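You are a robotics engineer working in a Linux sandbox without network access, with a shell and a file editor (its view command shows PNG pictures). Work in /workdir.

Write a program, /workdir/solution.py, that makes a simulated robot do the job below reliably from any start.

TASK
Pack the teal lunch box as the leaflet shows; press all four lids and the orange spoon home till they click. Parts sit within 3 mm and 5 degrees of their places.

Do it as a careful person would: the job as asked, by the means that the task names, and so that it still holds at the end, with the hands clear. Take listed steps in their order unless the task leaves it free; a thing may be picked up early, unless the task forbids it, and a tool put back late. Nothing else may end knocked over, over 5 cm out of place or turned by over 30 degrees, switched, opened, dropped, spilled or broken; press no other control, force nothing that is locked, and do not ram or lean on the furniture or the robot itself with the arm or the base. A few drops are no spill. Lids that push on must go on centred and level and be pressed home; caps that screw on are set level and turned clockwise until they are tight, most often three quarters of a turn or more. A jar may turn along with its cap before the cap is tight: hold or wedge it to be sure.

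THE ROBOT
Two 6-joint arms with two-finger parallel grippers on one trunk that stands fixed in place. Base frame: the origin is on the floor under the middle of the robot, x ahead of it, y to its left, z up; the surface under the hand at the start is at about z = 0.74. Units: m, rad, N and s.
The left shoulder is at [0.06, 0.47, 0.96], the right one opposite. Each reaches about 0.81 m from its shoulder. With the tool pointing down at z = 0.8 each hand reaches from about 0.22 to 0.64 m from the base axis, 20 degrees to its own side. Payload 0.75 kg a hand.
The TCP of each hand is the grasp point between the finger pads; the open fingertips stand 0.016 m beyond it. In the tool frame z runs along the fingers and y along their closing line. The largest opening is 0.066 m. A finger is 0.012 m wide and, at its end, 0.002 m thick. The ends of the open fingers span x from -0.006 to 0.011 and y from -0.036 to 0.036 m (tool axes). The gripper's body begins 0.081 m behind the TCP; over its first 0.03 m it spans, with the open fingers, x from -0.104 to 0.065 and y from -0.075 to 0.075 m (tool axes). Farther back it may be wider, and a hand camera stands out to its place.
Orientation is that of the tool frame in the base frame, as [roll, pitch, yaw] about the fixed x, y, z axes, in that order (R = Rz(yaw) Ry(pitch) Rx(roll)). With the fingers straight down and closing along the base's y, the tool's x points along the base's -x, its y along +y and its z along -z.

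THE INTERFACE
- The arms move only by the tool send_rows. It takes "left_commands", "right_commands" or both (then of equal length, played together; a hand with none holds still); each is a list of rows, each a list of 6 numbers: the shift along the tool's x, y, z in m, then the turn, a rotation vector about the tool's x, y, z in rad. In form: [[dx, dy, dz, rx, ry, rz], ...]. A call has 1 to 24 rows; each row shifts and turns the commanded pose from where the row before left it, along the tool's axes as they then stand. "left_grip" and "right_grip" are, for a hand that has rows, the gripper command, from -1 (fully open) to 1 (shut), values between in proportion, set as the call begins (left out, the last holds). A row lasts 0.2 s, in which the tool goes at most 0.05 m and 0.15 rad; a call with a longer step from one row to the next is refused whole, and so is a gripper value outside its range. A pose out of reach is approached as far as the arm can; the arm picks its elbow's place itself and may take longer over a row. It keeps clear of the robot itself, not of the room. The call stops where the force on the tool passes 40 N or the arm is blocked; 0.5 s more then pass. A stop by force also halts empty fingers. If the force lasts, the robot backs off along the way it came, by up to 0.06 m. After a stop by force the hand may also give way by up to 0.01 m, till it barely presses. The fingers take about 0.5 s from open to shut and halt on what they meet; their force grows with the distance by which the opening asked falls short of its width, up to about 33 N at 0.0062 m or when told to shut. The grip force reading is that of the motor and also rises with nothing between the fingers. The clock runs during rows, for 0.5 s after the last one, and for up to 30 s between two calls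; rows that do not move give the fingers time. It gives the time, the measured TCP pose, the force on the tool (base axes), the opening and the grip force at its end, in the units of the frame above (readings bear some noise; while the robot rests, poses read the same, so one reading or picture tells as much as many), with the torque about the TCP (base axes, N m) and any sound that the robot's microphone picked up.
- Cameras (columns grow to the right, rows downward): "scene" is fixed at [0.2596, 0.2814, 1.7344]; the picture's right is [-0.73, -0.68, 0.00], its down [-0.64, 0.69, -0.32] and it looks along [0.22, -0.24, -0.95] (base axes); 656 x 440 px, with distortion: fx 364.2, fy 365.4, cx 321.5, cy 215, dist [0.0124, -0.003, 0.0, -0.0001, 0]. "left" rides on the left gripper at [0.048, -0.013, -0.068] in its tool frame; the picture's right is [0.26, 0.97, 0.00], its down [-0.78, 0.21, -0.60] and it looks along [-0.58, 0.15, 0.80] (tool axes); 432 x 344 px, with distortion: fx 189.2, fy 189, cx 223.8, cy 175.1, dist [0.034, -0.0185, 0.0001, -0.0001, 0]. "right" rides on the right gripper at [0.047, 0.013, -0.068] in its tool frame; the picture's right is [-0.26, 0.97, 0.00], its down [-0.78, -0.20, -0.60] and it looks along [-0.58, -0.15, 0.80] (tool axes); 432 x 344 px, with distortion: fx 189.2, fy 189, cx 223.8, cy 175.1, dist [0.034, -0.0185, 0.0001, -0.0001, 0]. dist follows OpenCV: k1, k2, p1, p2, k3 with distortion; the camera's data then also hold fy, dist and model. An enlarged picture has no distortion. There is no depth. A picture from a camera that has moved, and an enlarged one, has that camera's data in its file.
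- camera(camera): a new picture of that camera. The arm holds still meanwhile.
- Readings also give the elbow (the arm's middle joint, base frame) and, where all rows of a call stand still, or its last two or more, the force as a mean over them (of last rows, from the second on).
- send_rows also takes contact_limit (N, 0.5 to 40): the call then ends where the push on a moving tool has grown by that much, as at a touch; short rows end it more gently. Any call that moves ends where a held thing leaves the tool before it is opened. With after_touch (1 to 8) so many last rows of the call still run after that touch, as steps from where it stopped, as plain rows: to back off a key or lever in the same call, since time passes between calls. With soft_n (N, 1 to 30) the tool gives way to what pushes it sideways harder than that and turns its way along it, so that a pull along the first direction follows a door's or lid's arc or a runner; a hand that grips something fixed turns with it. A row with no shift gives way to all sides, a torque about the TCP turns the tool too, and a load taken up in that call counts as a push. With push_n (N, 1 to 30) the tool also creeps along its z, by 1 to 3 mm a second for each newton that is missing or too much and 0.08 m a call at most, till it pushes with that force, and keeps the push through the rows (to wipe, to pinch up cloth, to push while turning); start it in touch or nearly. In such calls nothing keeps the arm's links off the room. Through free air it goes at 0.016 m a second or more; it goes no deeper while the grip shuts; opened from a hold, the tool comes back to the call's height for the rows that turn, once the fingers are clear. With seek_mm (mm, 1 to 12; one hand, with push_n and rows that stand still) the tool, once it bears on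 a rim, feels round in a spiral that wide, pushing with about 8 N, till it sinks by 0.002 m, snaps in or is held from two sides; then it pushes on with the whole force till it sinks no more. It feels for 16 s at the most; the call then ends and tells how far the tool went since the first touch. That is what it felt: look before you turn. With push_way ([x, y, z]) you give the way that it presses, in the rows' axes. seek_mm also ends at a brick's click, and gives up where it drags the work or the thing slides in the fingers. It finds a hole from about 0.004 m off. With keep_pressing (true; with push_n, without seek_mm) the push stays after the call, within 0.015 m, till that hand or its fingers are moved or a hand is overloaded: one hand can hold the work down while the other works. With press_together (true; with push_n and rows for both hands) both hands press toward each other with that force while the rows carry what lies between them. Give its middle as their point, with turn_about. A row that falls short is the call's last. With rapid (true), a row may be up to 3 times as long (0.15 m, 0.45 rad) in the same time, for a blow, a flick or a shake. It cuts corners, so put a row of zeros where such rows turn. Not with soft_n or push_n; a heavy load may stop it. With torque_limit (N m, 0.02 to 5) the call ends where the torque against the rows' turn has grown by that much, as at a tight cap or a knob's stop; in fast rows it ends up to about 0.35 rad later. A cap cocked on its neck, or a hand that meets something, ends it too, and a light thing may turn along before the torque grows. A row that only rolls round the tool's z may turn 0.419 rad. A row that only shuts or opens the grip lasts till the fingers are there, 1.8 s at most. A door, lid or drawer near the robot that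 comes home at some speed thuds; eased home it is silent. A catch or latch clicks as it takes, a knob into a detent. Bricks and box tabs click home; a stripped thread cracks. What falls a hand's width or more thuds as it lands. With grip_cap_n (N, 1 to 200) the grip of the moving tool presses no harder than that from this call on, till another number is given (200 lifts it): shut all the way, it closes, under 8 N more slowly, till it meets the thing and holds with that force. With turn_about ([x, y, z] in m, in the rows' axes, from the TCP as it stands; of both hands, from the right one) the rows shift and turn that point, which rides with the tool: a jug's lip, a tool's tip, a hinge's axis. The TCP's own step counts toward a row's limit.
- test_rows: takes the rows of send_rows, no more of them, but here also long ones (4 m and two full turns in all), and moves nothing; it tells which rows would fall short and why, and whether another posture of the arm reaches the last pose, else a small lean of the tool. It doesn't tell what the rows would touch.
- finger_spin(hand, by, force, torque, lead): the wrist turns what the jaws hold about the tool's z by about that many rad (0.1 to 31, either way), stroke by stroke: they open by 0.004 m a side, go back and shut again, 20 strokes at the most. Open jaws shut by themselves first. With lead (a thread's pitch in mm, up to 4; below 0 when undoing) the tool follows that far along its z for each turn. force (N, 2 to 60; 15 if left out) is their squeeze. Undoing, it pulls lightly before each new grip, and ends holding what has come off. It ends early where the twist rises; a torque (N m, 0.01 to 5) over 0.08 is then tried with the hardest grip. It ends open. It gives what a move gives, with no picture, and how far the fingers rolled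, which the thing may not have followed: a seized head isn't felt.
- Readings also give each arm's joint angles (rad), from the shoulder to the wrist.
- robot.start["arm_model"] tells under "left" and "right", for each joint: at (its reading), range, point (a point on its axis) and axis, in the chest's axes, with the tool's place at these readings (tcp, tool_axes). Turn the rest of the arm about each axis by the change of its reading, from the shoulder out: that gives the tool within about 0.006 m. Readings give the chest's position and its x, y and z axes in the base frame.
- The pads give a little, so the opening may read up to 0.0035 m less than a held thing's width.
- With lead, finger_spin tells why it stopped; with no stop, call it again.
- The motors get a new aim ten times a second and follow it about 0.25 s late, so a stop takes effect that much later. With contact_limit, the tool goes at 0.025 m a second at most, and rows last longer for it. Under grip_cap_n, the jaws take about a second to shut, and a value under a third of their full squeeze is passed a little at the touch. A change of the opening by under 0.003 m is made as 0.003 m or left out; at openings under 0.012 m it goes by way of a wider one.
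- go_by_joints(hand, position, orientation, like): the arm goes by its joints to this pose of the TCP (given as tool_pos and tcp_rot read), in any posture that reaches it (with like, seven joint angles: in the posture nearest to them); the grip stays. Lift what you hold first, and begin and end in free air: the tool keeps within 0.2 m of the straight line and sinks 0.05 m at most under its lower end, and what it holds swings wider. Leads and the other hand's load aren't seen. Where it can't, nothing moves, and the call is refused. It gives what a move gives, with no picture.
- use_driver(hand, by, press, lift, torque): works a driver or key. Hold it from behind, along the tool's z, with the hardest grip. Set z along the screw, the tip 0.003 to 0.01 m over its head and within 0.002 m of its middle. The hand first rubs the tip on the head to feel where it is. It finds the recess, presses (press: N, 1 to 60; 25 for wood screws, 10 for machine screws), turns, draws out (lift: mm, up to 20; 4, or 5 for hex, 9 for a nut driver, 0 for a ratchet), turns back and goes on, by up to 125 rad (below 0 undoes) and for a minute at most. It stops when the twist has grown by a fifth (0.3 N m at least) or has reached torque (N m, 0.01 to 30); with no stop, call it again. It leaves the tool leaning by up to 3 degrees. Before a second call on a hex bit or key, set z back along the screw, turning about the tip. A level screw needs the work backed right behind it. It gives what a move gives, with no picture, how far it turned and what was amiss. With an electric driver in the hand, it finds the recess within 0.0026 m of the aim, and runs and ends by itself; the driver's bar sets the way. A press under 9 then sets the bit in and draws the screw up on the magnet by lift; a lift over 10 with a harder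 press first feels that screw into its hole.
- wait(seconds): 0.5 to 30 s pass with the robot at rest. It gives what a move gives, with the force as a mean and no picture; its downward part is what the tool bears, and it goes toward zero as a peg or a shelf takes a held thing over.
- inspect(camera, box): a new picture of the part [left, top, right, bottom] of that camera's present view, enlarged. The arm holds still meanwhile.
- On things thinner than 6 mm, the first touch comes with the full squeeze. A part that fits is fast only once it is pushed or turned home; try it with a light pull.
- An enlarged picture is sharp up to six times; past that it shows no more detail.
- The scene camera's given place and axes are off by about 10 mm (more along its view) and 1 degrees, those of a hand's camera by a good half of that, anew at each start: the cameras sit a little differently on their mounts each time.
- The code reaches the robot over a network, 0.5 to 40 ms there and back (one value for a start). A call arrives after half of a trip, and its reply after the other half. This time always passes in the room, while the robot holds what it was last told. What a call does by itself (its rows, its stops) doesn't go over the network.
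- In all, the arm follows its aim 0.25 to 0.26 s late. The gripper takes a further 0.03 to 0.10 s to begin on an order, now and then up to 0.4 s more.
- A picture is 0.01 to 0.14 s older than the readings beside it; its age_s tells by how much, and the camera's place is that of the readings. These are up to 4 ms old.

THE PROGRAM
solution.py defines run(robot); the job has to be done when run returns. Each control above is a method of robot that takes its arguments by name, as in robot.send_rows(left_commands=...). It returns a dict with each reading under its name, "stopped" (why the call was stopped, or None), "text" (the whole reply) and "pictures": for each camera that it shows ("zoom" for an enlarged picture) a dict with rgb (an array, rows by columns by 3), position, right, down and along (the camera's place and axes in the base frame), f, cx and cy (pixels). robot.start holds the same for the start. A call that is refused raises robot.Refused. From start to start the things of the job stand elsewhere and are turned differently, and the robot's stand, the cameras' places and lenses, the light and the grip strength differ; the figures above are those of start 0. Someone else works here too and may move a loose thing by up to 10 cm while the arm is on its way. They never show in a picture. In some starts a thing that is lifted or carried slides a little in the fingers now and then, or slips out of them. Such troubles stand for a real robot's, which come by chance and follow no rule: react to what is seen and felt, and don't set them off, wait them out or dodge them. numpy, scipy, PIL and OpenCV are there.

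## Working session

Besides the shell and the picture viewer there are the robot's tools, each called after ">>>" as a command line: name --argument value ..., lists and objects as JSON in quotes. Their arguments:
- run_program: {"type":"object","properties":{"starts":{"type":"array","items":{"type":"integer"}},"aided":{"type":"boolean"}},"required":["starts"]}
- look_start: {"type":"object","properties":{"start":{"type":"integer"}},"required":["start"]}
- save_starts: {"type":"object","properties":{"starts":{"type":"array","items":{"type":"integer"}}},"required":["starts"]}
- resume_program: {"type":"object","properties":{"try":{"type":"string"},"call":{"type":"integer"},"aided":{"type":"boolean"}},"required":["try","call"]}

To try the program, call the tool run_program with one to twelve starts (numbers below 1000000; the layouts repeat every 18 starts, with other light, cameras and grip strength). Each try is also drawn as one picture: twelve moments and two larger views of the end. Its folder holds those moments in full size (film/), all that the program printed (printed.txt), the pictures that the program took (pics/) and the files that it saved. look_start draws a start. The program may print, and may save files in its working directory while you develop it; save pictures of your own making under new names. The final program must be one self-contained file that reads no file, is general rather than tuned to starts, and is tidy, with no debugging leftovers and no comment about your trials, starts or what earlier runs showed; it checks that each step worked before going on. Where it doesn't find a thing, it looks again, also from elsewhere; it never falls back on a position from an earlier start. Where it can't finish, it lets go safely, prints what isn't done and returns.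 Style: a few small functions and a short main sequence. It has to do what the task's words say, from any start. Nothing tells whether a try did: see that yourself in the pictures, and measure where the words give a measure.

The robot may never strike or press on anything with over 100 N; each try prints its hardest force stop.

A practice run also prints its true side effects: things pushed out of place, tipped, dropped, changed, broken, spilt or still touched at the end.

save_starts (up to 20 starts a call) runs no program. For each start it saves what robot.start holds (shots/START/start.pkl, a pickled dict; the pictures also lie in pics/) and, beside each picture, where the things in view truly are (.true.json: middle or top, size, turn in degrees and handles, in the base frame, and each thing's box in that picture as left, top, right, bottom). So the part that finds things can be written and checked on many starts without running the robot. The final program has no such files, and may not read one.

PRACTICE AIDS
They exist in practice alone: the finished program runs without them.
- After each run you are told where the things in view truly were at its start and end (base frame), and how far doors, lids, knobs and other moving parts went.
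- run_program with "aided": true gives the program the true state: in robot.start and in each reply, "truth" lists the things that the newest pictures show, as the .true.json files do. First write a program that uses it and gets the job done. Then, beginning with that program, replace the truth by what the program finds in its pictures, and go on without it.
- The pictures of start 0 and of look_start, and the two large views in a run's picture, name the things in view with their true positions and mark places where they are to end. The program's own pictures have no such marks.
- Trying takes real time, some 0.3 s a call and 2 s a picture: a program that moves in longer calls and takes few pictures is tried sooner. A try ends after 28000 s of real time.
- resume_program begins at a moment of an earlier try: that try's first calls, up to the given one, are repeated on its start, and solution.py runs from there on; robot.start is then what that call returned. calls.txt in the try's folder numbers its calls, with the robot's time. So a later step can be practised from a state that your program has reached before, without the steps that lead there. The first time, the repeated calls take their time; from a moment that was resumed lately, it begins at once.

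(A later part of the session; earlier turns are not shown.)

```bash
cd /workdir && cat src/40_arm.py
```

```text
# ---------------------------------------------------------------- arms and hands

FAST, GENTLE, SLOW = 0.2, 0.06, 0.025  # m/s
TIP = np.array([3.8, 0, 16]) * MM  # the point between the fingertips
WIDE_OPEN = 65.9 * MM
ARM_JOINTS = np.array([1, 1, 1, 0, 0, 0])
WRIST_BAND = 0.009  # the wrist moves in jerks of about this size
UNFIT = 40  # a plan that costs this much can't be carried out


class Link:
    """The robot's controls, with a count of the clicks that it has heard."""

    def __init__(self, robot):
        self.robot, self.start, self.clicks = robot, robot.start, 0

    def call(self, control, **arguments):
        try:
            reply = getattr(self.robot, control)(**arguments)
        except self.robot.Refused as refusal:
            raise Trouble(f"the robot refused: {refusal}") from refusal
        self.clicks += any(sound in str(reply.get("heard")) for sound in ("snap", "click"))
        return reply


class Arm:
    """Kinematics of one arm, and moves that allow for the sag and the friction of its joints. Poses are as read."""

    STIFFNESS = np.array([43, 230, 180, 12, 60, 10])
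    SAG = np.array([0, 46, 19, 100, 90, 0]) * 1e-3  # how far the weight turns each joint, for each metre of its lever
    FRICTION = np.array([4.7, 0, 9.5, 5, 4.5, 5]) * 1e-3  # how far each joint trails its aim; the shoulder by a share of its sag
    TRIM = np.array([14, 22, 36, 16, 16, 16]) * 1e-3  # how much may be learnt on top of these

    def __init__(self, robot, side):
        self.robot, self.side, self.sign = robot, side, 1 if side == "right" else -1
        model = robot.start["arm_model"][side]
        shoulder, elbow, wrist = np.array(model["point"])[[1, 3, 5]]
        self.shoulder = shoulder + robot.start["chest position"]
        self.upper, self.fore, self.length = norm(elbow - shoulder), norm(wrist - elbow), norm(model["tcp"] - wrist)
        self.bend = np.arctan2(norm((elbow - shoulder)[:2]), (elbow - shoulder)[2]) - model["at"][1]
        self.limits = np.delete(model["range"], 2, axis=0).T
        self.trim = np.zeros((2, 6))
        self.note(robot.start)
        self.command = self.read

    def note(self, reply):
        """Takes the joint angles from both kinds of reading."""
        joints = np.delete(reply[self.side + "_joint angles"], 2)
        tool = pose(reply[self.side + "_tool_pos"], Rotation.from_euler("xyz", reply[self.side + "_tcp_rot"]).as_matrix())
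        weights = np.repeat([3, 0.6], 3)
        slopes = self.jacobian(joints) * weights[:, None]
        self.q = joints + np.linalg.solve(slopes.T @ slopes + np.eye(6), slopes.T @ (weights * offset(self.forward(joints), tool)))
        self.read, self.width = self.forward(self.q), reply[self.side + "_grip_width"]

    def forward(self, q):
        base = about_z(self.sign * q[0])
        upper, fore = base @ about_y(q[1] + self.bend), base @ about_y(q[1] + q[2])
        tool = fore @ about_z(self.sign * q[3]) @ about_y(q[4]) @ about_z(self.sign * q[5])
        return pose(self.shoulder + self.upper * upper[:, 2] + self.fore * fore[:, 2] + self.length * tool[:, 2], tool)

    def jacobian(self, q, spot=(0, 0, 0)):
        """How a spot on the tool shifts and turns with each joint."""
        here, *near = (self.forward(q + step) @ pose(spot) for step in 1e-5 * np.eye(7, 6, -1))
        return np.array([offset(here, there) for there in near]).T / 1e-5

    def solve(self, tool):
        """Joint angles for a tool pose, with the arm stretched toward it if it is too far."""
        to_wrist = tool[:3, 3] - self.length * tool[:3, 2] - self.shoulder
        heading, distance = np.arctan2(to_wrist[1], to_wrist[0]), norm(to_wrist)
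        slope = np.arctan2(norm(to_wrist[:2]), to_wrist[2])
        upper, fore = (np.arccos(min((a * a + distance ** 2 - b * b) / (2 * a * distance), 1))
                       for a, b in ((self.upper, self.fore), (self.fore, self.upper)))
        m = (about_z(heading) @ about_y(slope + fore)).T @ tool[:3, :3]
        return np.array([self.sign * heading, slope - upper - self.bend, upper + fore + self.bend,
                         self.sign * np.arctan2(m[1, 2], m[0, 2]), np.arccos(min(m[2, 2], 1)),
                         self.sign * np.arctan2(m[2, 1], -m[2, 0])])

    def slack(self, q):
        """How far the joints stay from their ends, from a stretched arm and from a straight wrist."""
        return min((q - self.limits[0]).min(), (self.limits[1] - q).min(), (q[2] - self.bend - 0.12) / 2, q[4] - 0.15)

    def nearest(self, tool, bend=-np.inf):
        """Joint angles for a tool pose that is drawn toward the shoulder as far as it is out of reach, and raised till the wrist has a bend."""
        inward = pose(0.002 * (self.shoulder - tool[:3, 3]) * (1, 1, 0))
        for _ in range(150):
            q = self.solve(tool)
            too_far = q[1] > self.limits[1, 1] - 0.015 or q[2] < self.bend + 0.14
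            if not too_far and q[4] * np.cos(q[3]) > bend:
                break
            tool = inward @ tool if too_far else raised(tool, 2 * MM)
        return q

    def way(self, start, goal, speed):
        """Joint angles, row by row, for a straight way on which the tool turns about the vertical as its wrist allows."""
        shift, change = goal[:3, 3] - start[:3, 3], goal[:3, :3] @ start[:3, :3].T
        short, bend = yaw_of(change), min(0.35, *(q[4] * np.cos(q[3]) for q in map(self.nearest, (start, goal)))) - 0.03
        tilt, ways = Rotation.from_matrix(about_z(-short) @ change).as_rotvec(), []
        for spin in (short, short - np.copysign(2 * np.pi, short))[:1 + (abs(short) > 0.05)]:
            count = int(max(norm(shift), 0.3 * (abs(spin) + norm(tilt))) / (0.2 * speed)) + 1
            steps = np.r_[0.5, np.ones(count - 1), 0.5] if speed > SLOW else np.ones(count)
            ways.append([self.nearest(pose(start[:3, 3] + s * shift, about_z(s * spin) @ turn(s * tilt) @ start[:3, :3]), bend)
                         for s in np.cumsum(steps) / count])
        return min(ways, key=lambda way: np.abs(np.diff([self.solve(start)] + way, axis=0)).sum())

    def send(self, aims, **options):
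        """Commands these joint angles, row by row."""
        rows = []
        for aim in aims:
            step = offset(self.command, self.forward(np.clip(aim, self.limits[0] + 0.004, self.limits[1] - 0.004)))
            parts = int(max(norm(step[:3]) / 0.049, norm(step[3:]) / 0.148)) + 1
            for _ in range(parts):
                rows.append((step.reshape(2, 3) @ self.command[:3, :3] / parts).ravel().tolist())
                self.command = moved(self.command, step / parts)
        for first in range(0, len(rows), 24):
            reply = self.robot.call("send_rows", **{self.side + "_commands": rows[first:first + 24]}, **options)
            self.note(reply)
            if reply["stopped"] or "out of reach" in reply["text"]:
                self.restart()
                raise Trouble(f"the {self.side} arm fell short: {reply['stopped'] or 'out of reach'}")

    def restart(self):
        """Commands a known pose that keeps the tool where it is, with the arm in its usual posture: the sum of many rows drifts."""
        q, self.command = self.solve(self.read), self.read
        aim = self.forward(np.clip(q + self.leads(q).mean(0), self.limits[0] + 0.01, self.limits[1] - 0.01))
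        with suppress(Trouble):
            self.note(self.robot.call("go_by_joints", hand=self.side, position=aim[:3, 3].tolist(), like=np.insert(q, 2, 0).tolist(),
                                      orientation=Rotation.from_matrix(aim[:3, :3]).as_euler("xyz").tolist()))
            self.command = aim

    def leads(self, q):
        """By how much its aim has to lead each joint against weight and friction: as it falls, and as it rises."""
        sag = self.SAG * self.jacobian(q, (-0.01, 0, -0.1))[2]
        return sag + np.outer((-1, 1), self.FRICTION + (0, 0.6 * abs(sag[1]), 0, 0, 0, 0)) + self.trim

    def aims(self, way):
        """For each step of a way, aims that lead the joints by what they need to turn in that sense; and the last senses.

        Where the shoulder or the elbow turns back in a slow move, its friction is first taken up gently.
        """
        steps, aim, last, sense = [], self.solve(self.command), self.q, np.zeros(6)
        for q in way:
            step = (q - last) * (np.abs(q - last) > 0.001)
            sense = np.where(step != 0, np.sign(step), sense)
            lead = np.choose(sense > 0, self.leads(q))
            slack = np.where(sense != 0, last + lead - aim, 0)
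            gently = np.abs(slack[1:3]).max() > 0.014 and np.abs(step[:3]).max() < 0.025
            steps.append([aim + share * slack for share in (0.4, 0.75, 1) if gently] + [np.where(sense != 0, q + lead, aim)])
            aim, last = steps[-1][-1], last + step
        return steps, sense

    def steady(self, way, spot, wrist, band):
        """The way of a spot on the tool, with a wrist that keeps its angles while they are within band of the right ones."""
        slopes, steadied = self.jacobian(way[-1], spot)[:3, :3], []
        for q in way:
            wrist = np.clip(wrist, q[3:] - band, q[3:] + band)
            arm, place = q[:3], apply(self.forward(q), spot)
            for _ in range(3):
                arm = arm + np.linalg.solve(slopes, place - apply(self.forward(np.r_[arm, wrist]), spot))
                arm[2] = max(arm[2], self.bend + 0.1)
            steadied.append(np.r_[arm, wrist])
        return np.array(steadied)

    def swoop(self, top, goal, spot, wrist):
        """Comes down from top to goal with the wrist at these angles, and learns the other joints' leads from how it ends."""
        descent = [self.nearest(top)] + self.way(top, goal, SLOW)
        for _ in range(3):
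            wrong = np.abs(wrist - self.q[3:]) > WRIST_BAND
            if wrong.any() or norm((apply(self.read, spot) - apply(top, spot))[:2]) > 4 * MM:
                way = self.way(self.read, top, GENTLE)
                way.append(self.steady(descent[:1], spot, np.where(wrong, wrist, self.q[3:]), np.inf)[0])
                self.follow(np.vstack([self.steady(way[:-1], spot, self.q[3:], 0.06), way[-1]]), learn=np.r_[0, 0, 0, wrong])
        ascent, descent = (self.steady(way, spot, self.q[3:], np.inf) for way in (self.way(self.read, top, GENTLE), descent))
        way = np.vstack([ascent, descent[[0, 0, 0]], descent])
        if abs(descent[-1, 0] - self.q[0]) < 0.0006:
            way[:, 0] = self.q[0]
        else:
            way[len(ascent):, 0] = descent[-1, 0]
            way[len(ascent):len(ascent) + 3, 0] -= (0.014, 0.014, 0.007)
        self.follow(way, learn=ARM_JOINTS)

    def follow(self, way, learn=0):
        """Goes along a way. The joints to learn adapt their leads to how they end."""
        steps, sense = self.aims(way)
        self.send(sum(steps, []) + steps[-1][-1:])
        change = 0.7 * learn * np.clip(way[-1] - self.q, -self.TRIM / 2, self.TRIM / 2) * np.array([sense < 0, sense > 0])
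        change[:, 1:3] = change[:, 1:3].sum(0)  # the arm's weight shifts both leads of the shoulder and the elbow alike
        self.trim = np.clip(self.trim + change, -self.TRIM, self.TRIM)

    def relax(self):
        """Takes all strain off the tool where it stands."""
        self.send(np.linspace(self.solve(self.command), self.q + self.leads(self.q).mean(0), 4)[1:])

    def press(self, force, spot):
        """Presses down with a spot on the tool, harder and harder, till something clicks or gives way."""
        lag = -self.jacobian(self.q, spot)[2] / self.STIFFNESS
        start, clicks, height = self.q + self.leads(self.q).mean(0), self.robot.clicks, apply(self.read, spot)[2]
        try:
            for newtons in np.arange(4, force + 1, 4):
                self.send([start + (newtons - 2) * lag, start + newtons * lag])
                if self.robot.clicks > clicks or apply(self.read, spot)[2] < height - 18 * MM:
                    break
        except Trouble:
            pass  # the robot's own limit on force has ended the push
        self.relax()


class Eye:
    """A camera on a tool, whose pose in the map is in some doubt, from 0 to 1."""

    def mount(self, robot, side, tool):
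        self.robot, self.side, self.lens, self.load = robot, side, robot.start["pictures"][side], None
        axes = Rotation.from_matrix(np.transpose([self.lens[key] for key in ("right", "down", "along")])).as_matrix()
        place = pose(self.lens["position"], axes)
        self.tool = tool or Frame(place)
        self.camera = Frame(inv(self.tool.pose) @ place, self.tool)

    def picture(self, points=None):
        """A picture of the whole view, or of the part of it that shows these points."""
        whole = Picture(self.lens, self.camera)
        size, middle = whole.size, whole.size / 2
        if points is not None:
            pixels = np.clip(whole.project(points)[0], 0, size)
            size = size * np.clip(((np.ptp(pixels, axis=0) + 10 + 24 * self.doubt) / size).max(), 0.25, 1)
            middle = np.clip((pixels.min(0) + pixels.max(0)) / 2, size / 2, whole.size - size / 2)
        box = np.round(np.r_[middle - size / 2, middle + size / 2]).astype(int).tolist()
        return Picture(self.robot.call("inspect", camera=self.side, box=box)["pictures"]["zoom"], self.camera)


class Overhead(Eye):
    """The fixed camera above the table."""

    def __init__(self, robot):
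        self.mount(robot, "scene", None)
        self.doubt, self.fingers = 1, []

    def spread(self):
        return spread(4, 4, 12, 0.25, 0.25, 0.8) * (0.2 + self.doubt)

    def trust(self, doubt):
        self.doubt = doubt


class Hand(Arm, Eye):
    """An arm with its gripper and camera. Poses are those of the map: the bias is what the readings lack."""

    OPENINGS = (0, 4, 15.8, 33.1, 50, 65.9), (1, 0.9, 0.5, 0, -0.5, -1)
    CAMERA_SIDES = np.array([(60, 25, -90), (60, -25, -90)]) * MM
    PLATFORM_EDGE = np.array([0.177, 0, 0.855])  # the camera stays ahead of it or above it

    def __init__(self, robot, side):
        self.memories, self.tool = [(np.eye(4), np.zeros(6), 1.0)], Frame(np.eye(4))  # readings with their bias and its doubt
        self.fingers, self.palm = [Body("finger", finger_shape(way)) for way in (1, -1)], Body("palm", palm_shape())
        self.parts = self.fingers + [self.palm]
        self.edges = [np.vstack([piece.edges(spacing) for piece in part.pieces])
                      for part, spacing in zip(self.parts, (4 * MM, 4 * MM, 12 * MM))]
        for part in self.parts:
            part.parent = self.tool
        self.forearm = Body("forearm", forearm_shape())
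        super().__init__(robot, side)
        self.mount(robot, side, self.tool)

    def note(self, reply):
        super().note(reply)
        self.bias, self.doubt = self.recall(self.read)
        self.tool.local = moved(self.read, self.bias)
        for finger, way in zip(self.fingers, (1, -1)):
            finger.local = pose((0, way * self.width / 2, 0))
        axes = about_z(self.sign * self.q[0]) @ about_y(self.q[1] + self.q[2] + np.pi)
        self.forearm.local = pose(apply(self.tool.pose, (0, 0, -self.length)), axes)

    def recall(self, tool):
        """The bias that was seen nearest to a tool pose, and the doubt in it."""
        readings, biases, doubts = map(np.array, zip(*self.memories))
        doubts += 4 * norm((readings - tool)[:, :3, 3], axis=1) + 0.5 * norm((readings - tool)[:, :3, :3], axis=(1, 2))
        return biases[doubts.argmin()], min(doubts.min(), 1)

    def spread(self):
        """How far off the tool's pose may be."""
        return spread(8, 8, 8, 1.8, 1.8, 1.8) * (0.12 + self.doubt)

    def trust(self, doubt):
        """Takes the tool's fitted pose as true, with some doubt left. What was seen before counts for less."""
        self.bias, self.doubt = offset(self.read, self.tool.local), doubt
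        self.memories = [(read, bias, max(old, 0.4, doubt) + 0.002) for read, bias, old in self.memories] + [(self.read, self.bias, doubt)]

    def reading(self, tool):
        return moved(tool, -self.recall(moved(tool, -self.bias))[0])

    def hull(self, width=None):
        """Points all over the gripper and its load, in the tool's axes."""
        half = (0, (self.width if width is None else width) / 2, 0)
        parts = [self.edges[0] + half, self.edges[1] - half, self.edges[2]]
        if self.load and width is None:
            parts += [apply(self.load.local, piece.edges(4 * MM)) for piece in self.load.pieces if piece.planes is not None]
        return np.vstack(parts)

    def strain(self, tools, fine=True):
        """What it costs to take each of these tool poses: little, unless the arm is stretched, the wrist straight or wound up,
        or the camera close to the robot's platform. For fine work, a stretched arm counts for more.
        """
        tools = pose(-self.bias[:3]) @ tools
        to_wrist = tools[..., :3, 3] - self.length * tools[..., :3, 2] - self.shoulder
        distance, span = norm(to_wrist[..., :2], axis=-1), norm(to_wrist, axis=-1)
        roll, lean = ((to_wrist[..., :2] * tools[..., :2, axis]).sum(-1) / distance for axis in (0, 2))
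        roll /= norm(tools[..., :2, 0], axis=-1)
        fore = np.arccos(np.minimum((self.fore ** 2 + span ** 2 - self.upper ** 2) / (2 * self.fore * span), 1))
        bend = np.arctan2(-lean, -tools[..., 2, 2]) + np.pi - np.arctan2(distance, to_wrist[..., 2]) - fore
        room = (apply_each(tools, self.CAMERA_SIDES) - self.PLATFORM_EDGE)[..., ::2].max(-1).min(-1)
        excesses = (distance - 0.535) / 0.025, (distance - 0.566) / 0.006 * fine, (0.5 - bend) / 0.1, (0.025 - room) / 0.007
        unfit = (distance > 0.59) | (roll > 0.85) | (bend < 0.2) | (room < 0.004)
        return (np.maximum(excesses, 0) ** 2).sum(0) + 0.3 * (1 + roll) + UNFIT * unfit

    def route(self, goals, speed):
        stops = [self.read] + [self.reading(goal) for goal in goals]
        return [self.way(start, goal, speed) for start, goal in zip(stops, stops[1:])]

    def go(self, *goals, speed=GENTLE):
        self.follow(sum(self.route(goals, speed), []))

    def approach(self, top, goal, onward, spot, play):
        """Comes down on goal the same slow way again and again, till a spot on the tool ends within play of its place.

        The wrist is already set for the onward pose, so that it need not move on the way there.
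        """
        for _ in range(4):
            self.swoop(self.reading(top), self.reading(goal), spot, self.nearest(self.reading(onward))[3:])
            if self.miss(goal, spot) < play:
                break
        if self.miss(goal, spot) > 7 * MM:
            raise BadHold(f"the {self.side} hand does not get to where it should")

    def miss(self, goal, spot):
        """How far a spot on the tool lies from where it would with the tool at goal. Height counts for less."""
        return norm((apply(self.tool.pose, spot) - apply(goal, spot)) * (1, 1, 0.3))

    def lower(self, spot, *goals):
        """Brings a spot on the tool down through the goals in short stages. Tells whether nothing held it up."""
        stages = [stage for way in self.route(goals, SLOW) for stage in np.array_split(way, (len(way) + 1) // 2)]
        still = np.abs(stages[-1][-1] - self.q)[3:].max() < 3.5 * WRIST_BAND
        way = self.steady(np.vstack(stages), spot, self.q[3:], np.inf if still else 1.5 * WRIST_BAND)
        way[:, 0] = np.where(np.maximum.accumulate(np.abs(way[:, 0] - self.q[0])) < 0.002, self.q[0], way[:, 0])
        steps, slopes, trim = self.aims(way)[0], self.jacobian(way[-1], spot)[:3, :3], np.zeros(3)
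        for stage in stages:
            self.send([aim + np.r_[np.linalg.solve(slopes, trim), 0, 0, 0] for _ in stage for aim in steps.pop(0)])
            miss = apply(self.forward(stage[-1]), spot) - apply(self.read, spot)
            if miss[2] < -5 * MM:
                return False
            trim = np.clip(trim + 0.6 * miss, -3 * MM, 3 * MM)
        return True

    def wriggle(self, spot, goal, sway):
        """Takes a spot on the tool a short way down, while the arm's turn and the wrist's bend sway it to and fro."""
        way = self.steady(np.linspace(self.q, self.nearest(self.reading(goal)), 21)[1:], spot, self.q[3:], np.inf)
        swing = np.linalg.solve(self.jacobian(self.q, spot)[:2, [0, 4]], sway[:2])
        way[:, [0, 4]] += np.outer(np.sin(np.arange(1, 21) * np.pi / 4), swing)
        self.follow(way)

    def shift(self, goal, spot):
        """Takes a spot on the tool a short way, with a still wrist."""
        self.follow(self.steady(self.route([goal], SLOW)[0], spot, self.q[3:], np.inf))

    def holds(self, width):
        return max(width - 5 * MM, 0.9 * MM) < self.width < width + 4 * MM

    def grip(self, width, squeeze=200):
        order = float(np.interp(width / MM, *self.OPENINGS))
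        self.send([self.solve(self.command)] * (3 if squeeze > 8 else 9), grip_cap_n=squeeze, **{self.side + "_grip": order})

    def view(self, spot, distance, elevation, aside=0):
        """The tool pose from which the camera sees spot clear of the fingers, drawn toward the shoulder if need be."""
        x, y, _ = spot - self.shoulder
        eye = spot - distance * about_z(np.arctan2(y, x) + aside * DEG) @ about_y(elevation * DEG)[:, 0]
        for _ in range(30):
            x, y, z = spot - eye
            rotation = about_z(np.arctan2(y, x)) @ about_y(np.pi / 2 + np.arctan2(-z, np.hypot(x, y)) + 17 * DEG)
            tool = pose(eye - rotation @ self.camera.local[:3, 3], rotation)
            if self.slack(self.solve(self.reading(tool))) > 0.15:
                break
            eye = eye + 0.04 * (self.shoulder + (0.2, 0, 0.15) - eye)
        return tool

    def find_mount(self):
        """Finds from the empty fingers how the camera sits on the gripper. Tells whether they showed well enough."""
        picture = self.picture()
        guess, lines = Guess({self.camera: spread(5, 5, 5, 0.4, 0.4, 0.4)}), trace(picture, self.fingers, self.parts, spacing=2)
        shifts, _ = best_shifts([(picture, lines, 1)], grid([15 * MM] * 3, 1.2 * MM), 3)
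        self.camera.local = pose(-shifts[0] @ self.tool.pose[:3, :3]) @ self.camera.local
        found = min(match.share for match in fit([picture], self.fingers, self.parts, guess).values()) > 0.55
        if not found:
            guess.undo()
        return found
```

```bash
cd /workdir && cat src/50_bench.py src/60_plan.py
```

```text
# ---------------------------------------------------------------- the map

PACKED, STANDING = spread(1, 1, 0, 0, 0, 0.5), spread(2.5, 2.5, 0, 0, 0, 1)
ASTRAY, ROUGH = spread(4, 4, 0, 0, 0, 3), spread(8, 8, 0, 0, 0, 5)
FIXED = np.zeros(6)
HELD, RELEASED = spread(1.5, 0.7, 1.5, 1, 2, 1), spread(2, 2, 2, 2, 2, 3)


class Relief:
    """How high the bodies, each widened by margin, stand around a spot."""

    CELL, SIZE = 0.5 * MM, 1500

    def __init__(self, bodies, middle, margin):
        self.corner, self.heights = middle[:2] - self.CELL * self.SIZE / 2, np.full((self.SIZE, self.SIZE), TABLE, np.float32)
        slices = []
        for points in (apply(body.pose, piece.points) for body in bodies for piece in body.pieces if piece.planes is not None):
            slices += [points[points[:, 2] > level - 0.6 * MM] for level in np.unique(points[:, 2].round(3))]
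        for points in sorted(slices, key=lambda points: points[:, 2].min()):
            hull = cv2.convexHull(self.cells(points))
            cv2.fillConvexPoly(self.heights, hull, float(points[:, 2].min()))
            cv2.polylines(self.heights, [hull], True, float(points[:, 2].min()), max(1, round(2 * margin / self.CELL)))

    def cells(self, points):
        return np.round((points[..., :2] - self.corner) / self.CELL).astype(np.int32)

    def at(self, points):
        cells = self.cells(points).clip(0, self.SIZE - 1)
        return self.heights[cells[..., 1], cells[..., 0]]

    def depth(self, poses, points):
        """For each pose, how far it would have to rise for all its points to be free."""
        world = apply_each(poses, points)
        return (self.at(world) - world[..., 2]).max(-1)


class Bench:
    """The two hands, and the map of the things that they have found."""

    def __init__(self, robot):
        self.robot = Link(robot)
        self.hands = self.left, self.right = Hand(self.robot, "left"), Hand(self.robot, "right")
        self.overhead = Overhead(self.robot)
        self.kit, self.trays = [], []
        self.box, self.lid = self.add("teal lunch box", box_shape(), ends=2), self.add("lunch box lid", box_lid_shape(), ends=2)
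        self.box.local = flat(0.45, 0.03, TABLE)  # where the search for it begins

    def add(self, *details, **more):
        self.kit.append(Body(*details, **more))
        return self.kit[-1]

    def other(self, hand):
        return self.left if hand is self.right else self.right

    def things(self):
        return [thing for thing in self.kit if all(frame.found for frame in thing.chain())]

    def family(self, thing):
        """A thing and all that it carries."""
        return [other for other in self.kit if thing in other.chain()]

    def standing(self, but=None):
        """The things that no hand holds, without one of them and what it carries."""
        return [thing for thing in self.things() if not {but, self.left.tool, self.right.tool} & set(thing.chain())]

    def scene(self):
        return self.things() + [part for hand in self.hands for part in hand.parts + [hand.forearm]]

    def align(self, eye, pictures, marks):
        """Shifts a tool's pose to where its picture of the marks, and the others' pictures of its load, roughly fit."""
        own = pictures[eye]
        sights = [(own, trace(own, marks, self.scene()), -1)]
        sights += [(other, trace(other, [eye.load], self.scene()), 1) for other in pictures.values() if eye.load and other is not own]
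        depths = [own.project(apply(line.body.pose, line.points))[1] for _, lines, _ in sights for line in lines]
        if depths:
            depth, (shift, tilt) = np.median(np.concatenate(depths)), 2.4 * eye.spread()[[0, 3]]
            across, step = np.hypot(shift, tilt * depth), 3 * depth / own.f
            shifts = grid((across, across, shift), (step, step, 0.02 * depth)) @ eye.camera.pose[:3, :3].T
            eye.tool.local = pose(best_shifts(sights, shifts, 3, across / 2.4)[0][0]) @ eye.tool.local

    def nudged(self, thing, picture, place):
        """A place for a standing thing, shifted by up to a finger's width to where the thing roughly fits a picture."""
        before, thing.local = thing.local, place
        lines = trace(picture, self.family(thing), self.scene())
        if lines:
            step = max(1.5 * picture.project(thing.pose[:3, 3])[1] / picture.f, 0.8 * MM)
            shift = best_shifts([(picture, lines, 1)], grid((12 * MM, 12 * MM, 0), step), 2.5, 7 * MM)[0][0]
            place = place @ inv(thing.pose) @ pose(shift) @ thing.pose
        thing.local = before
        return place

    def adjust(self, pictures, focus=None, loose=(), fixed=()):
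        """Fits the map and the cameras to pictures, given by eye. The loose things come with the doubt in their poses."""
        things, eyes = self.things(), sorted((eye for eye in pictures if eye not in fixed), key=lambda eye: eye.load is not None)
        marks = [thing for thing in self.standing() if not focus or focus.chain()[-1] in thing.chain()]
        loose = {**{eye.load: HELD for eye in eyes if eye.load}, **({focus: ASTRAY + focus.askew} if focus else {}), **dict(loose)}
        guess = Guess({**{thing: PACKED if thing.parent else STANDING for thing in things}, **loose,
                       **{thing: FIXED for thing in things if thing in fixed}, **{eye.tool: eye.spread() for eye in eyes}})
        bodies, results = things + [finger for eye in eyes if eye.load for finger in eye.fingers], []
        for twist in (0, 1.3, -1.3):
            guess.undo()
            for eye in eyes:
                eye.tool.local = moved(eye.tool.local, twist * eye.spread() * np.r_[0, 0, 0, eye.tool.pose[:3, 2]])
                self.align(eye, pictures, marks)
                if focus and focus not in fixed and eye is eyes[0] and twist >= 0:
                    focus.local = self.nudged(focus, pictures[eye], focus.local)
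            matches = fit(pictures.values(), bodies, self.scene(), guess, ((24, 3), (10, 2), (5, 1), (2, 0)))
            whole = total(matches, {*marks, *loose})
            results.append((total(matches, things).merit - 1.5 * surprise(guess.offsets()), whole, matches, guess.present()))
            if whole.share > 0.8:
                break
        _, whole, matches, poses = max(results, key=lambda result: result[0])
        if whole.all_hits < 12 or whole.share < 0.38:
            guess.undo()
            return {thing: Match() for thing in things}
        guess.restore(poses)
        for thing, before in zip(things, guess.poses):
            match = total(matches, self.family(thing))
            if match.share < (0.25 if thing in loose else 0.6 + 3 / (match.count + 1)):
                thing.local = before
        for eye in eyes:
            eye.trust(np.clip(2.4 - 3.3 * whole.share, 0, 0.6))
        return matches

    def vacant(self, thing, spots):
        """Those of the spots where nothing else stands, nor a twin close by, at the height of what is there."""
        others = self.standing(but=thing)
        spots = np.c_[spots[:, :2], Relief(others, spots.mean(0), 5 * MM).at(spots)]
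        for twin in [other for other in others if other.name == thing.name]:
            spots = spots[norm(spots - twin.pose[:3, 3], axis=1) > 25 * MM]
        return spots[spots[:, 2] < TABLE + 6 * MM]

    def candidates(self, thing, picture, middle, reach):
        """The few poses, upright and within reach of middle, in which a thing's outline lies best on a picture."""
        step = max(2.5 * MM, 2.2 * picture.project(middle)[1] / picture.f)
        spots = self.vacant(thing, middle[:2] + grid((reach, reach), step))
        spots, family = spots[picture.contains(picture.project(spots)[0])], self.family(thing)
        trials, chosen, before = [], [], thing.local
        for yaw in np.arange(0, thing.period / thing.ends, 1.5 * step / thing.radius) if len(spots) else ():
            thing.local = flat(*middle, yaw)
            lines = trace(picture, [body for body in family if body is thing or body.radius > 0.1], family, spacing=3, crop=False)
            shifts, scores = best_shifts([(picture, lines, 1)], spots - middle, 2.5)
            trials += [(score, flat(*(middle + shift), yaw)) for shift, score in zip(shifts[:60], scores)]
        for score, thing.local in sorted(trials, key=lambda trial: -trial[0])[:600]:
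            if score > 0.2 and len(chosen) < 12 and all(norm((thing.local - other)[:3, 3]) > 12 * MM for _, other in chosen):
                chosen.append((score + 0.15 * tint(picture, thing), thing.local))
        thing.local, chosen = before, sorted(chosen, key=lambda trial: -trial[0])[:4]
        return [place @ at(yaw=180 * end) for _, place in chosen for end in range(thing.ends)]

    def choose(self, thing, pictures, places, doubt=ROUGH, least=0.55, lead=0):
        """Puts a thing into the map at that one of the places where it fits pictures best; the first has a lead.

        Gives the number of that place, from 1, or 0 if the thing has less than the least share of hits there.
        """
        results, family, before = [], self.family(thing), (thing.local, thing.found)
        thing.found = True
        for number, thing.local in enumerate(places, 1):
            guess = Guess({thing: doubt, **{eye.tool: eye.spread() for eye in pictures}})
            match = total(fit(pictures.values(), family, self.scene(), guess), family)
            colour = np.mean([tint(picture, thing) for picture in pictures.values()])
            results.append((match.merit + 6 * colour + lead * (number == 1), match.share + 0.1 * colour, number, guess.present()))
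            guess.undo()
        _, thing.clarity, number, poses = max(results, key=lambda result: result[0], default=(0, 0, 0, ()))
        if thing.clarity < least:
            thing.local, thing.found = before
            return 0
        guess.restore(poses)
        return number

    def tell_apart(self, pair, picture):
        """Lets two things that look alike trade places in the map, if a picture fits better that way."""
        before, places, merits = Guess(dict.fromkeys(pair, FIXED)), [thing.pose for thing in pair], []
        for order in (places, places[::-1]):
            for thing, place in zip(pair, order):
                thing.local = self.nudged(thing, picture, thing.local @ inv(thing.pose) @ place)
            merits.append(total(fit([picture], pair, self.scene(), Guess(dict.fromkeys(pair, ASTRAY))), pair).merit)
        if merits[1] < merits[0] + 4:
            before.undo()

    def has_slid(self, hand, pictures):
        """Tells whether a load has slid or swung between the fingers, and if so follows it in the map."""
        thing, before, axes, trials = hand.load, hand.load.local, hand.tool.pose[:3, :3], []
        shifts = grid((21 * MM, 0, 21 * MM), 1.5 * MM) @ axes.T
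        for swing in range(-24, 25, 6):
            thing.local = about(TIP, about_y(swing * DEG)) @ before
            sights = [(picture, trace(picture, [thing], self.scene()), 1) for picture in pictures.values()]
            best, scores = best_shifts(sights, shifts, 2.5, 20 * MM)
            trials.append((scores[0] - abs(swing) / 400, pose(best[0] @ axes) @ thing.local))
        thing.local, trials = before, sorted(trials, key=lambda trial: -trial[0])
        guess = Guess(dict.fromkeys([thing] + [eye.tool for eye in pictures], FIXED))
        slid = self.choose(thing, pictures, [before] + [place for _, place in trials[:3]], HELD, 0.4, lead=22) > 1
        if slid and norm(apply(thing.local, thing.points) - apply(before, thing.points), axis=1).max() > 3.5 * MM:
            return True
        guess.undo()
        return False


# ---------------------------------------------------------------- choosing grips, and a stand for the box

class Grips:
    """Ways to hold a thing: tool poses in its frame, by spot and lean and then by roll. Each spot is x, y, z, yaw and a cost.

    A thing ends square to the pads, whatever the roll with which it was taken.
    """

    def __init__(self, width, spots, leans=(0, -10, 12, 24, 35), rolls=((0, 0),)):
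        tools, costs = [], []
        for (x, y, z, yaw, cost), lean, (roll, extra) in product(spots, leans, rolls):
            rotation = about_z(yaw * DEG) @ about_x(roll * DEG) @ about_y(np.pi - lean * DEG)
            tools.append(pose(np.array([x, y, z + 4.8 * np.sin(abs(lean) * DEG)]) * MM - rotation @ TIP, rotation))
            costs.append(cost + extra * np.cos(lean * DEG) + (lean / 28) ** 2 + 0.5 * (lean < 0))
        self.tools, self.costs = np.reshape(tools, (-1, len(rolls), 4, 4)), np.reshape(costs, (-1, len(rolls)))
        self.held = self.tools[:, :1]
        self.width, self.wide, self.loose = width * MM, min(max(width + 11, 20) * MM, WIDE_OPEN), max(width + 3, 13) * MM


def around(tools, thing, place):
    """Those tool poses on a thing at this place, for each of its symmetries."""
    return place @ thing.symmetries @ tools[..., None, :, :]


@dataclass(eq=False)
class Job:
    """One part to pack. Its seat is a pose on its host; the gates are poses on the way in, from the seat."""
    thing: Body
    hand: Hand
    host: Body
    seat: np.ndarray
    grips: Grips
    gates: tuple
    play: float = 1.2 * MM  # how closely the first gate has to be met
    slack: float = 4.5 * MM  # how far beside its seat it may seem to be
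    drop: float = 1 * MM  # from how high above its seat it may be let go
    sway: float = 0  # how far it is swayed on its way to the last gate but one, to find its slots
    squeeze: float = 200
    stroke: float = 0  # how far it has to be pressed till it clicks
    held_home: bool = False  # whether it is pressed home before it is let go
    soft: bool = False  # whether nothing guides it to its seat
    covers: bool = False  # whether it hides its seat from the cameras
    rocks: bool = False  # whether it lies rolled aside where it leans on something
    origin: tuple = None  # what it was taken from, and its pose on that
    clicks: int = 0  # how many clicks had been heard when it was last brought to its seat
    error: float = 0  # how far beside its seat it was seen to lie
    leeway: float = 0  # what is added to the slack, after attempts that have failed
    done: bool = False

    @property
    def place(self):
        return self.host.pose @ self.seat

    def misfit(self):
        """How far the thing is from its place: sideways, upward and in its tilt."""
        thing, relative = self.thing, inv(self.place) @ self.thing.pose
        x, y, z = apply(relative, thing.middle) - thing.middle
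        twist = abs(wrap(yaw_of(relative), thing.period)) * thing.radius * (thing.period > np.pi / 2)
        return np.hypot(np.hypot(x, y), 0.5 * twist), z, np.arccos(min(relative[2, 2], 1))

    def clicked(self):
        return self.stroke > 0 and self.hand.robot.clicks > self.clicks

    def seated(self, slack):
        aside, height, tilt = self.misfit()
        return aside < slack + self.leeway and height < self.stroke + 3.5 * MM and tilt < 6 * DEG

    def settle(self, height=0):
        """Sets the thing upright in the map, so high above its seat."""
        thing = self.thing
        thing.local = flat(*apply(thing.local, thing.middle)[:2], self.seat[2, 3] + height, yaw_of(thing.local))


def crowding(bodies, tools, hull, drop):
    """What it costs that the gripper comes close to bodies, and how far above these tool poses it has to stay."""
    middle = tools[..., :3, 3].reshape(-1, 3).mean(0)
    rise, near = (Relief(bodies, middle, margin).depth(tools, hull).clip(0) for margin in (0.7 * MM, 3.5 * MM))
    return 2 * (rise / drop) ** 2 + UNFIT * (rise > drop) + np.minimum((near - rise) / (8 * MM), 2), rise


def clearing(bench, thing, margin):
    """The least shift after which nothing comes within margin of a lying thing; none if there is no such room."""
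    shifts = np.array(sorted(grid((90 * MM, 90 * MM, 0), 4 * MM), key=norm))
    points = apply(raised(thing.pose, 1.5 * MM), thing.pieces[0].edges(8 * MM))
    heights = Relief(bench.standing(but=thing), thing.pose[:3, 3], margin).at(points + shifts[:, None])
    return shifts[(heights < points[:, 2]).all(1).argmax()]


def pick_costs(bench, job):
    tools, packed = around(job.grips.tools, job.thing, job.thing.pose), bench.box in job.thing.chain()
    hull = job.hand.hull(job.grips.loose if packed else job.grips.wide)
    cost, rise = crowding(bench.standing(but=job.thing), tools, hull, job.drop if packed and not job.soft else 1.5 * MM)
    return cost + job.hand.strain(tools, fine=False) + job.grips.costs[..., None], rise


def place_costs(bench, job, tools, leeway=0):
    return crowding(bench.standing(but=job.thing), tools, job.hand.hull(job.grips.loose - leeway), job.drop + leeway)


def choose_grip(bench, job):
    """The grip that serves best both to take a thing and to put it in, and how it then holds the thing."""
    grips, (taking, rises) = job.grips, pick_costs(bench, job)
    tools = around(grips.held, job.thing, job.place)
    totals = taking + (place_costs(bench, job, tools)[0] + job.hand.strain(tools)).min(2, keepdims=True)
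    best = grip, roll, symmetry = np.unravel_index(totals.argmin(), totals.shape)
    if totals[best] >= UNFIT:
        job.thing.found = False
        raise Trouble("no grip reaches both the thing and its place")
    job.thing.local = job.thing.local @ job.thing.symmetries[symmetry]
    return raised(grips.tools[grip, roll], rises[best]), raised(grips.held[grip, 0], rises[best])


def choose_seat(bench, job):
    """Which way round a held thing goes in best, and how far above its seat the fingers have to let go."""
    tools, inward = around(inv(job.thing.local), job.thing, job.place), job.hand.shoulder - job.place[:3, 3]
    cost, rise = place_costs(bench, job, tools, (1 if job.soft else 3) * MM)
    cost = cost + job.hand.strain(pose(0.012 * inward) @ tools, fine=False)
    best = (cost - 0.3 * tools[:, :3, 0] @ job.hand.tool.pose[:3, 0]).argmin()
    if cost[best] >= UNFIT:
        raise BadHold("its place can't be reached as it is held")
    return job.thing.symmetries[best], rise[best]


def rehearse(bench, jobs):
    """Packs the box in thought. Gives for each job its tool poses in the box's frame, and their costs apart from the reach."""
    before, options = [(job.thing.local, job.thing.parent) for job in jobs], []
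    for job in jobs:
        tools = around(job.grips.held, job.thing, job.place)
        costs = pick_costs(bench, job)[0].min((1, 2), keepdims=True) + place_costs(bench, job, tools)[0]
        options.append((inv(bench.box.pose) @ tools[costs < UNFIT], costs[costs < UNFIT]))
        job.thing.local, job.thing.parent = job.seat, job.host
    for job, (local, parent) in zip(jobs, before):
        job.thing.local, job.thing.parent = local, parent
    return options


def free_stands(bench):
    """The poses to which the box can be slid in a straight way, its present one first."""
    box, relief = bench.box, Relief(bench.standing(but=bench.box), bench.box.pose[:3, 3], 5 * MM)
    steps = grid((0.22, 0.09, 90 * DEG), (0.012, 0.008, 6 * DEG))
    steps, rim = steps[steps[:, 0] < 0.03], Piece(block((-113, 113), (-78, 78), (2, 3))).edges(20 * MM)
    for share in (1, 0.8, 0.6, 0.4, 0.2):
        stands = np.tile(box.pose, (len(steps), 1, 1))
        stands[:, :2, 3] += share * steps[:, :2]
        stands[:, :3, :3] = Rotation.from_euler("z", share * steps[:, 2:]).as_matrix() @ box.pose[:3, :3]
        steps = steps[relief.depth(stands, rim * (0.93 + 0.07 * share, 0.93 + 0.07 * share, 1)) < 0]
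    return np.array([moved(box.pose, np.array([x, y, 0, 0, 0, yaw])) for x, y, yaw in [(0, 0, 0), *steps]])


def choose_stand(bench, jobs):
    """A better stand for the box, with the hand and the grip to slide it there; None if it stands well enough."""
    box, stands = bench.box, free_stands(bench)
    board, tray = (apply(tray.pose, tray.points)[:, 1] for tray in bench.trays)
    midway = (board.min() + tray.max()) / 2
    totals, urgent = np.zeros(len(stands)), list(takewhile(lambda job: job.hand is jobs[0].hand, jobs))
    for job, (tools, costs) in zip(jobs, rehearse(bench, jobs)):
        best = np.min([np.full(len(stands), UNFIT)] + [cost + job.hand.strain(stands @ tool) for tool, cost in zip(tools, costs)], 0)
        if job is jobs[0]:  # if no stand serves it, the box is brought to where it has room to turn
            totals += best + (best == UNFIT) * (2 * UNFIT + 0.3 * np.abs(stands[:, 1, 3] - midway) / MM)
        else:
            totals += np.minimum(best, 20) * (1 if job in urgent else 0.35)
    grips, slides = HANDLE_GRIPS if bench.lid.parent is box else WALL_GRIPS, []
    tools, others = grips.tools[:, 0], [thing for thing in bench.standing() if thing is not box]
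    costs = grips.costs[:, 0] + crowding(others, box.pose @ tools, bench.left.hull(grips.wide), 2 * MM)[0]
    for hand in bench.hands:
        ways = costs + sum(hand.strain(place @ tools, fine=False) for place in (box.pose, stands[:, None]))
        effort = 2.5 + 0.5 * len(bench.family(box)) + ways.min(1) + np.abs([yaw_of(stand @ inv(box.pose)) for stand in stands])
        best = (totals + effort + 9 * UNFIT * (effort >= UNFIT)).argmin()
        if effort[best] < UNFIT:
            slides.append((totals[best] + effort[best], (hand, tools[ways[best].argmin()], grips, stands[best])))
    return min([(totals[0], None)] + slides, key=lambda entry: entry[0])[1]


WALL_GRIPS = Grips(3, [(x, y, 48, yaw, 0) for x in (-75, -35, 35, 75) for y in (-77.5, 77.5) for yaw in (0, 180)]
                   + [(x, y, 48, yaw, 0) for x in (-112.5, 112.5) for y in (-40, 48) for yaw in (90, 270)])
HANDLE_GRIPS = Grips(16, [(0, 0, 64, yaw, 0) for yaw in (0, 180)])
```

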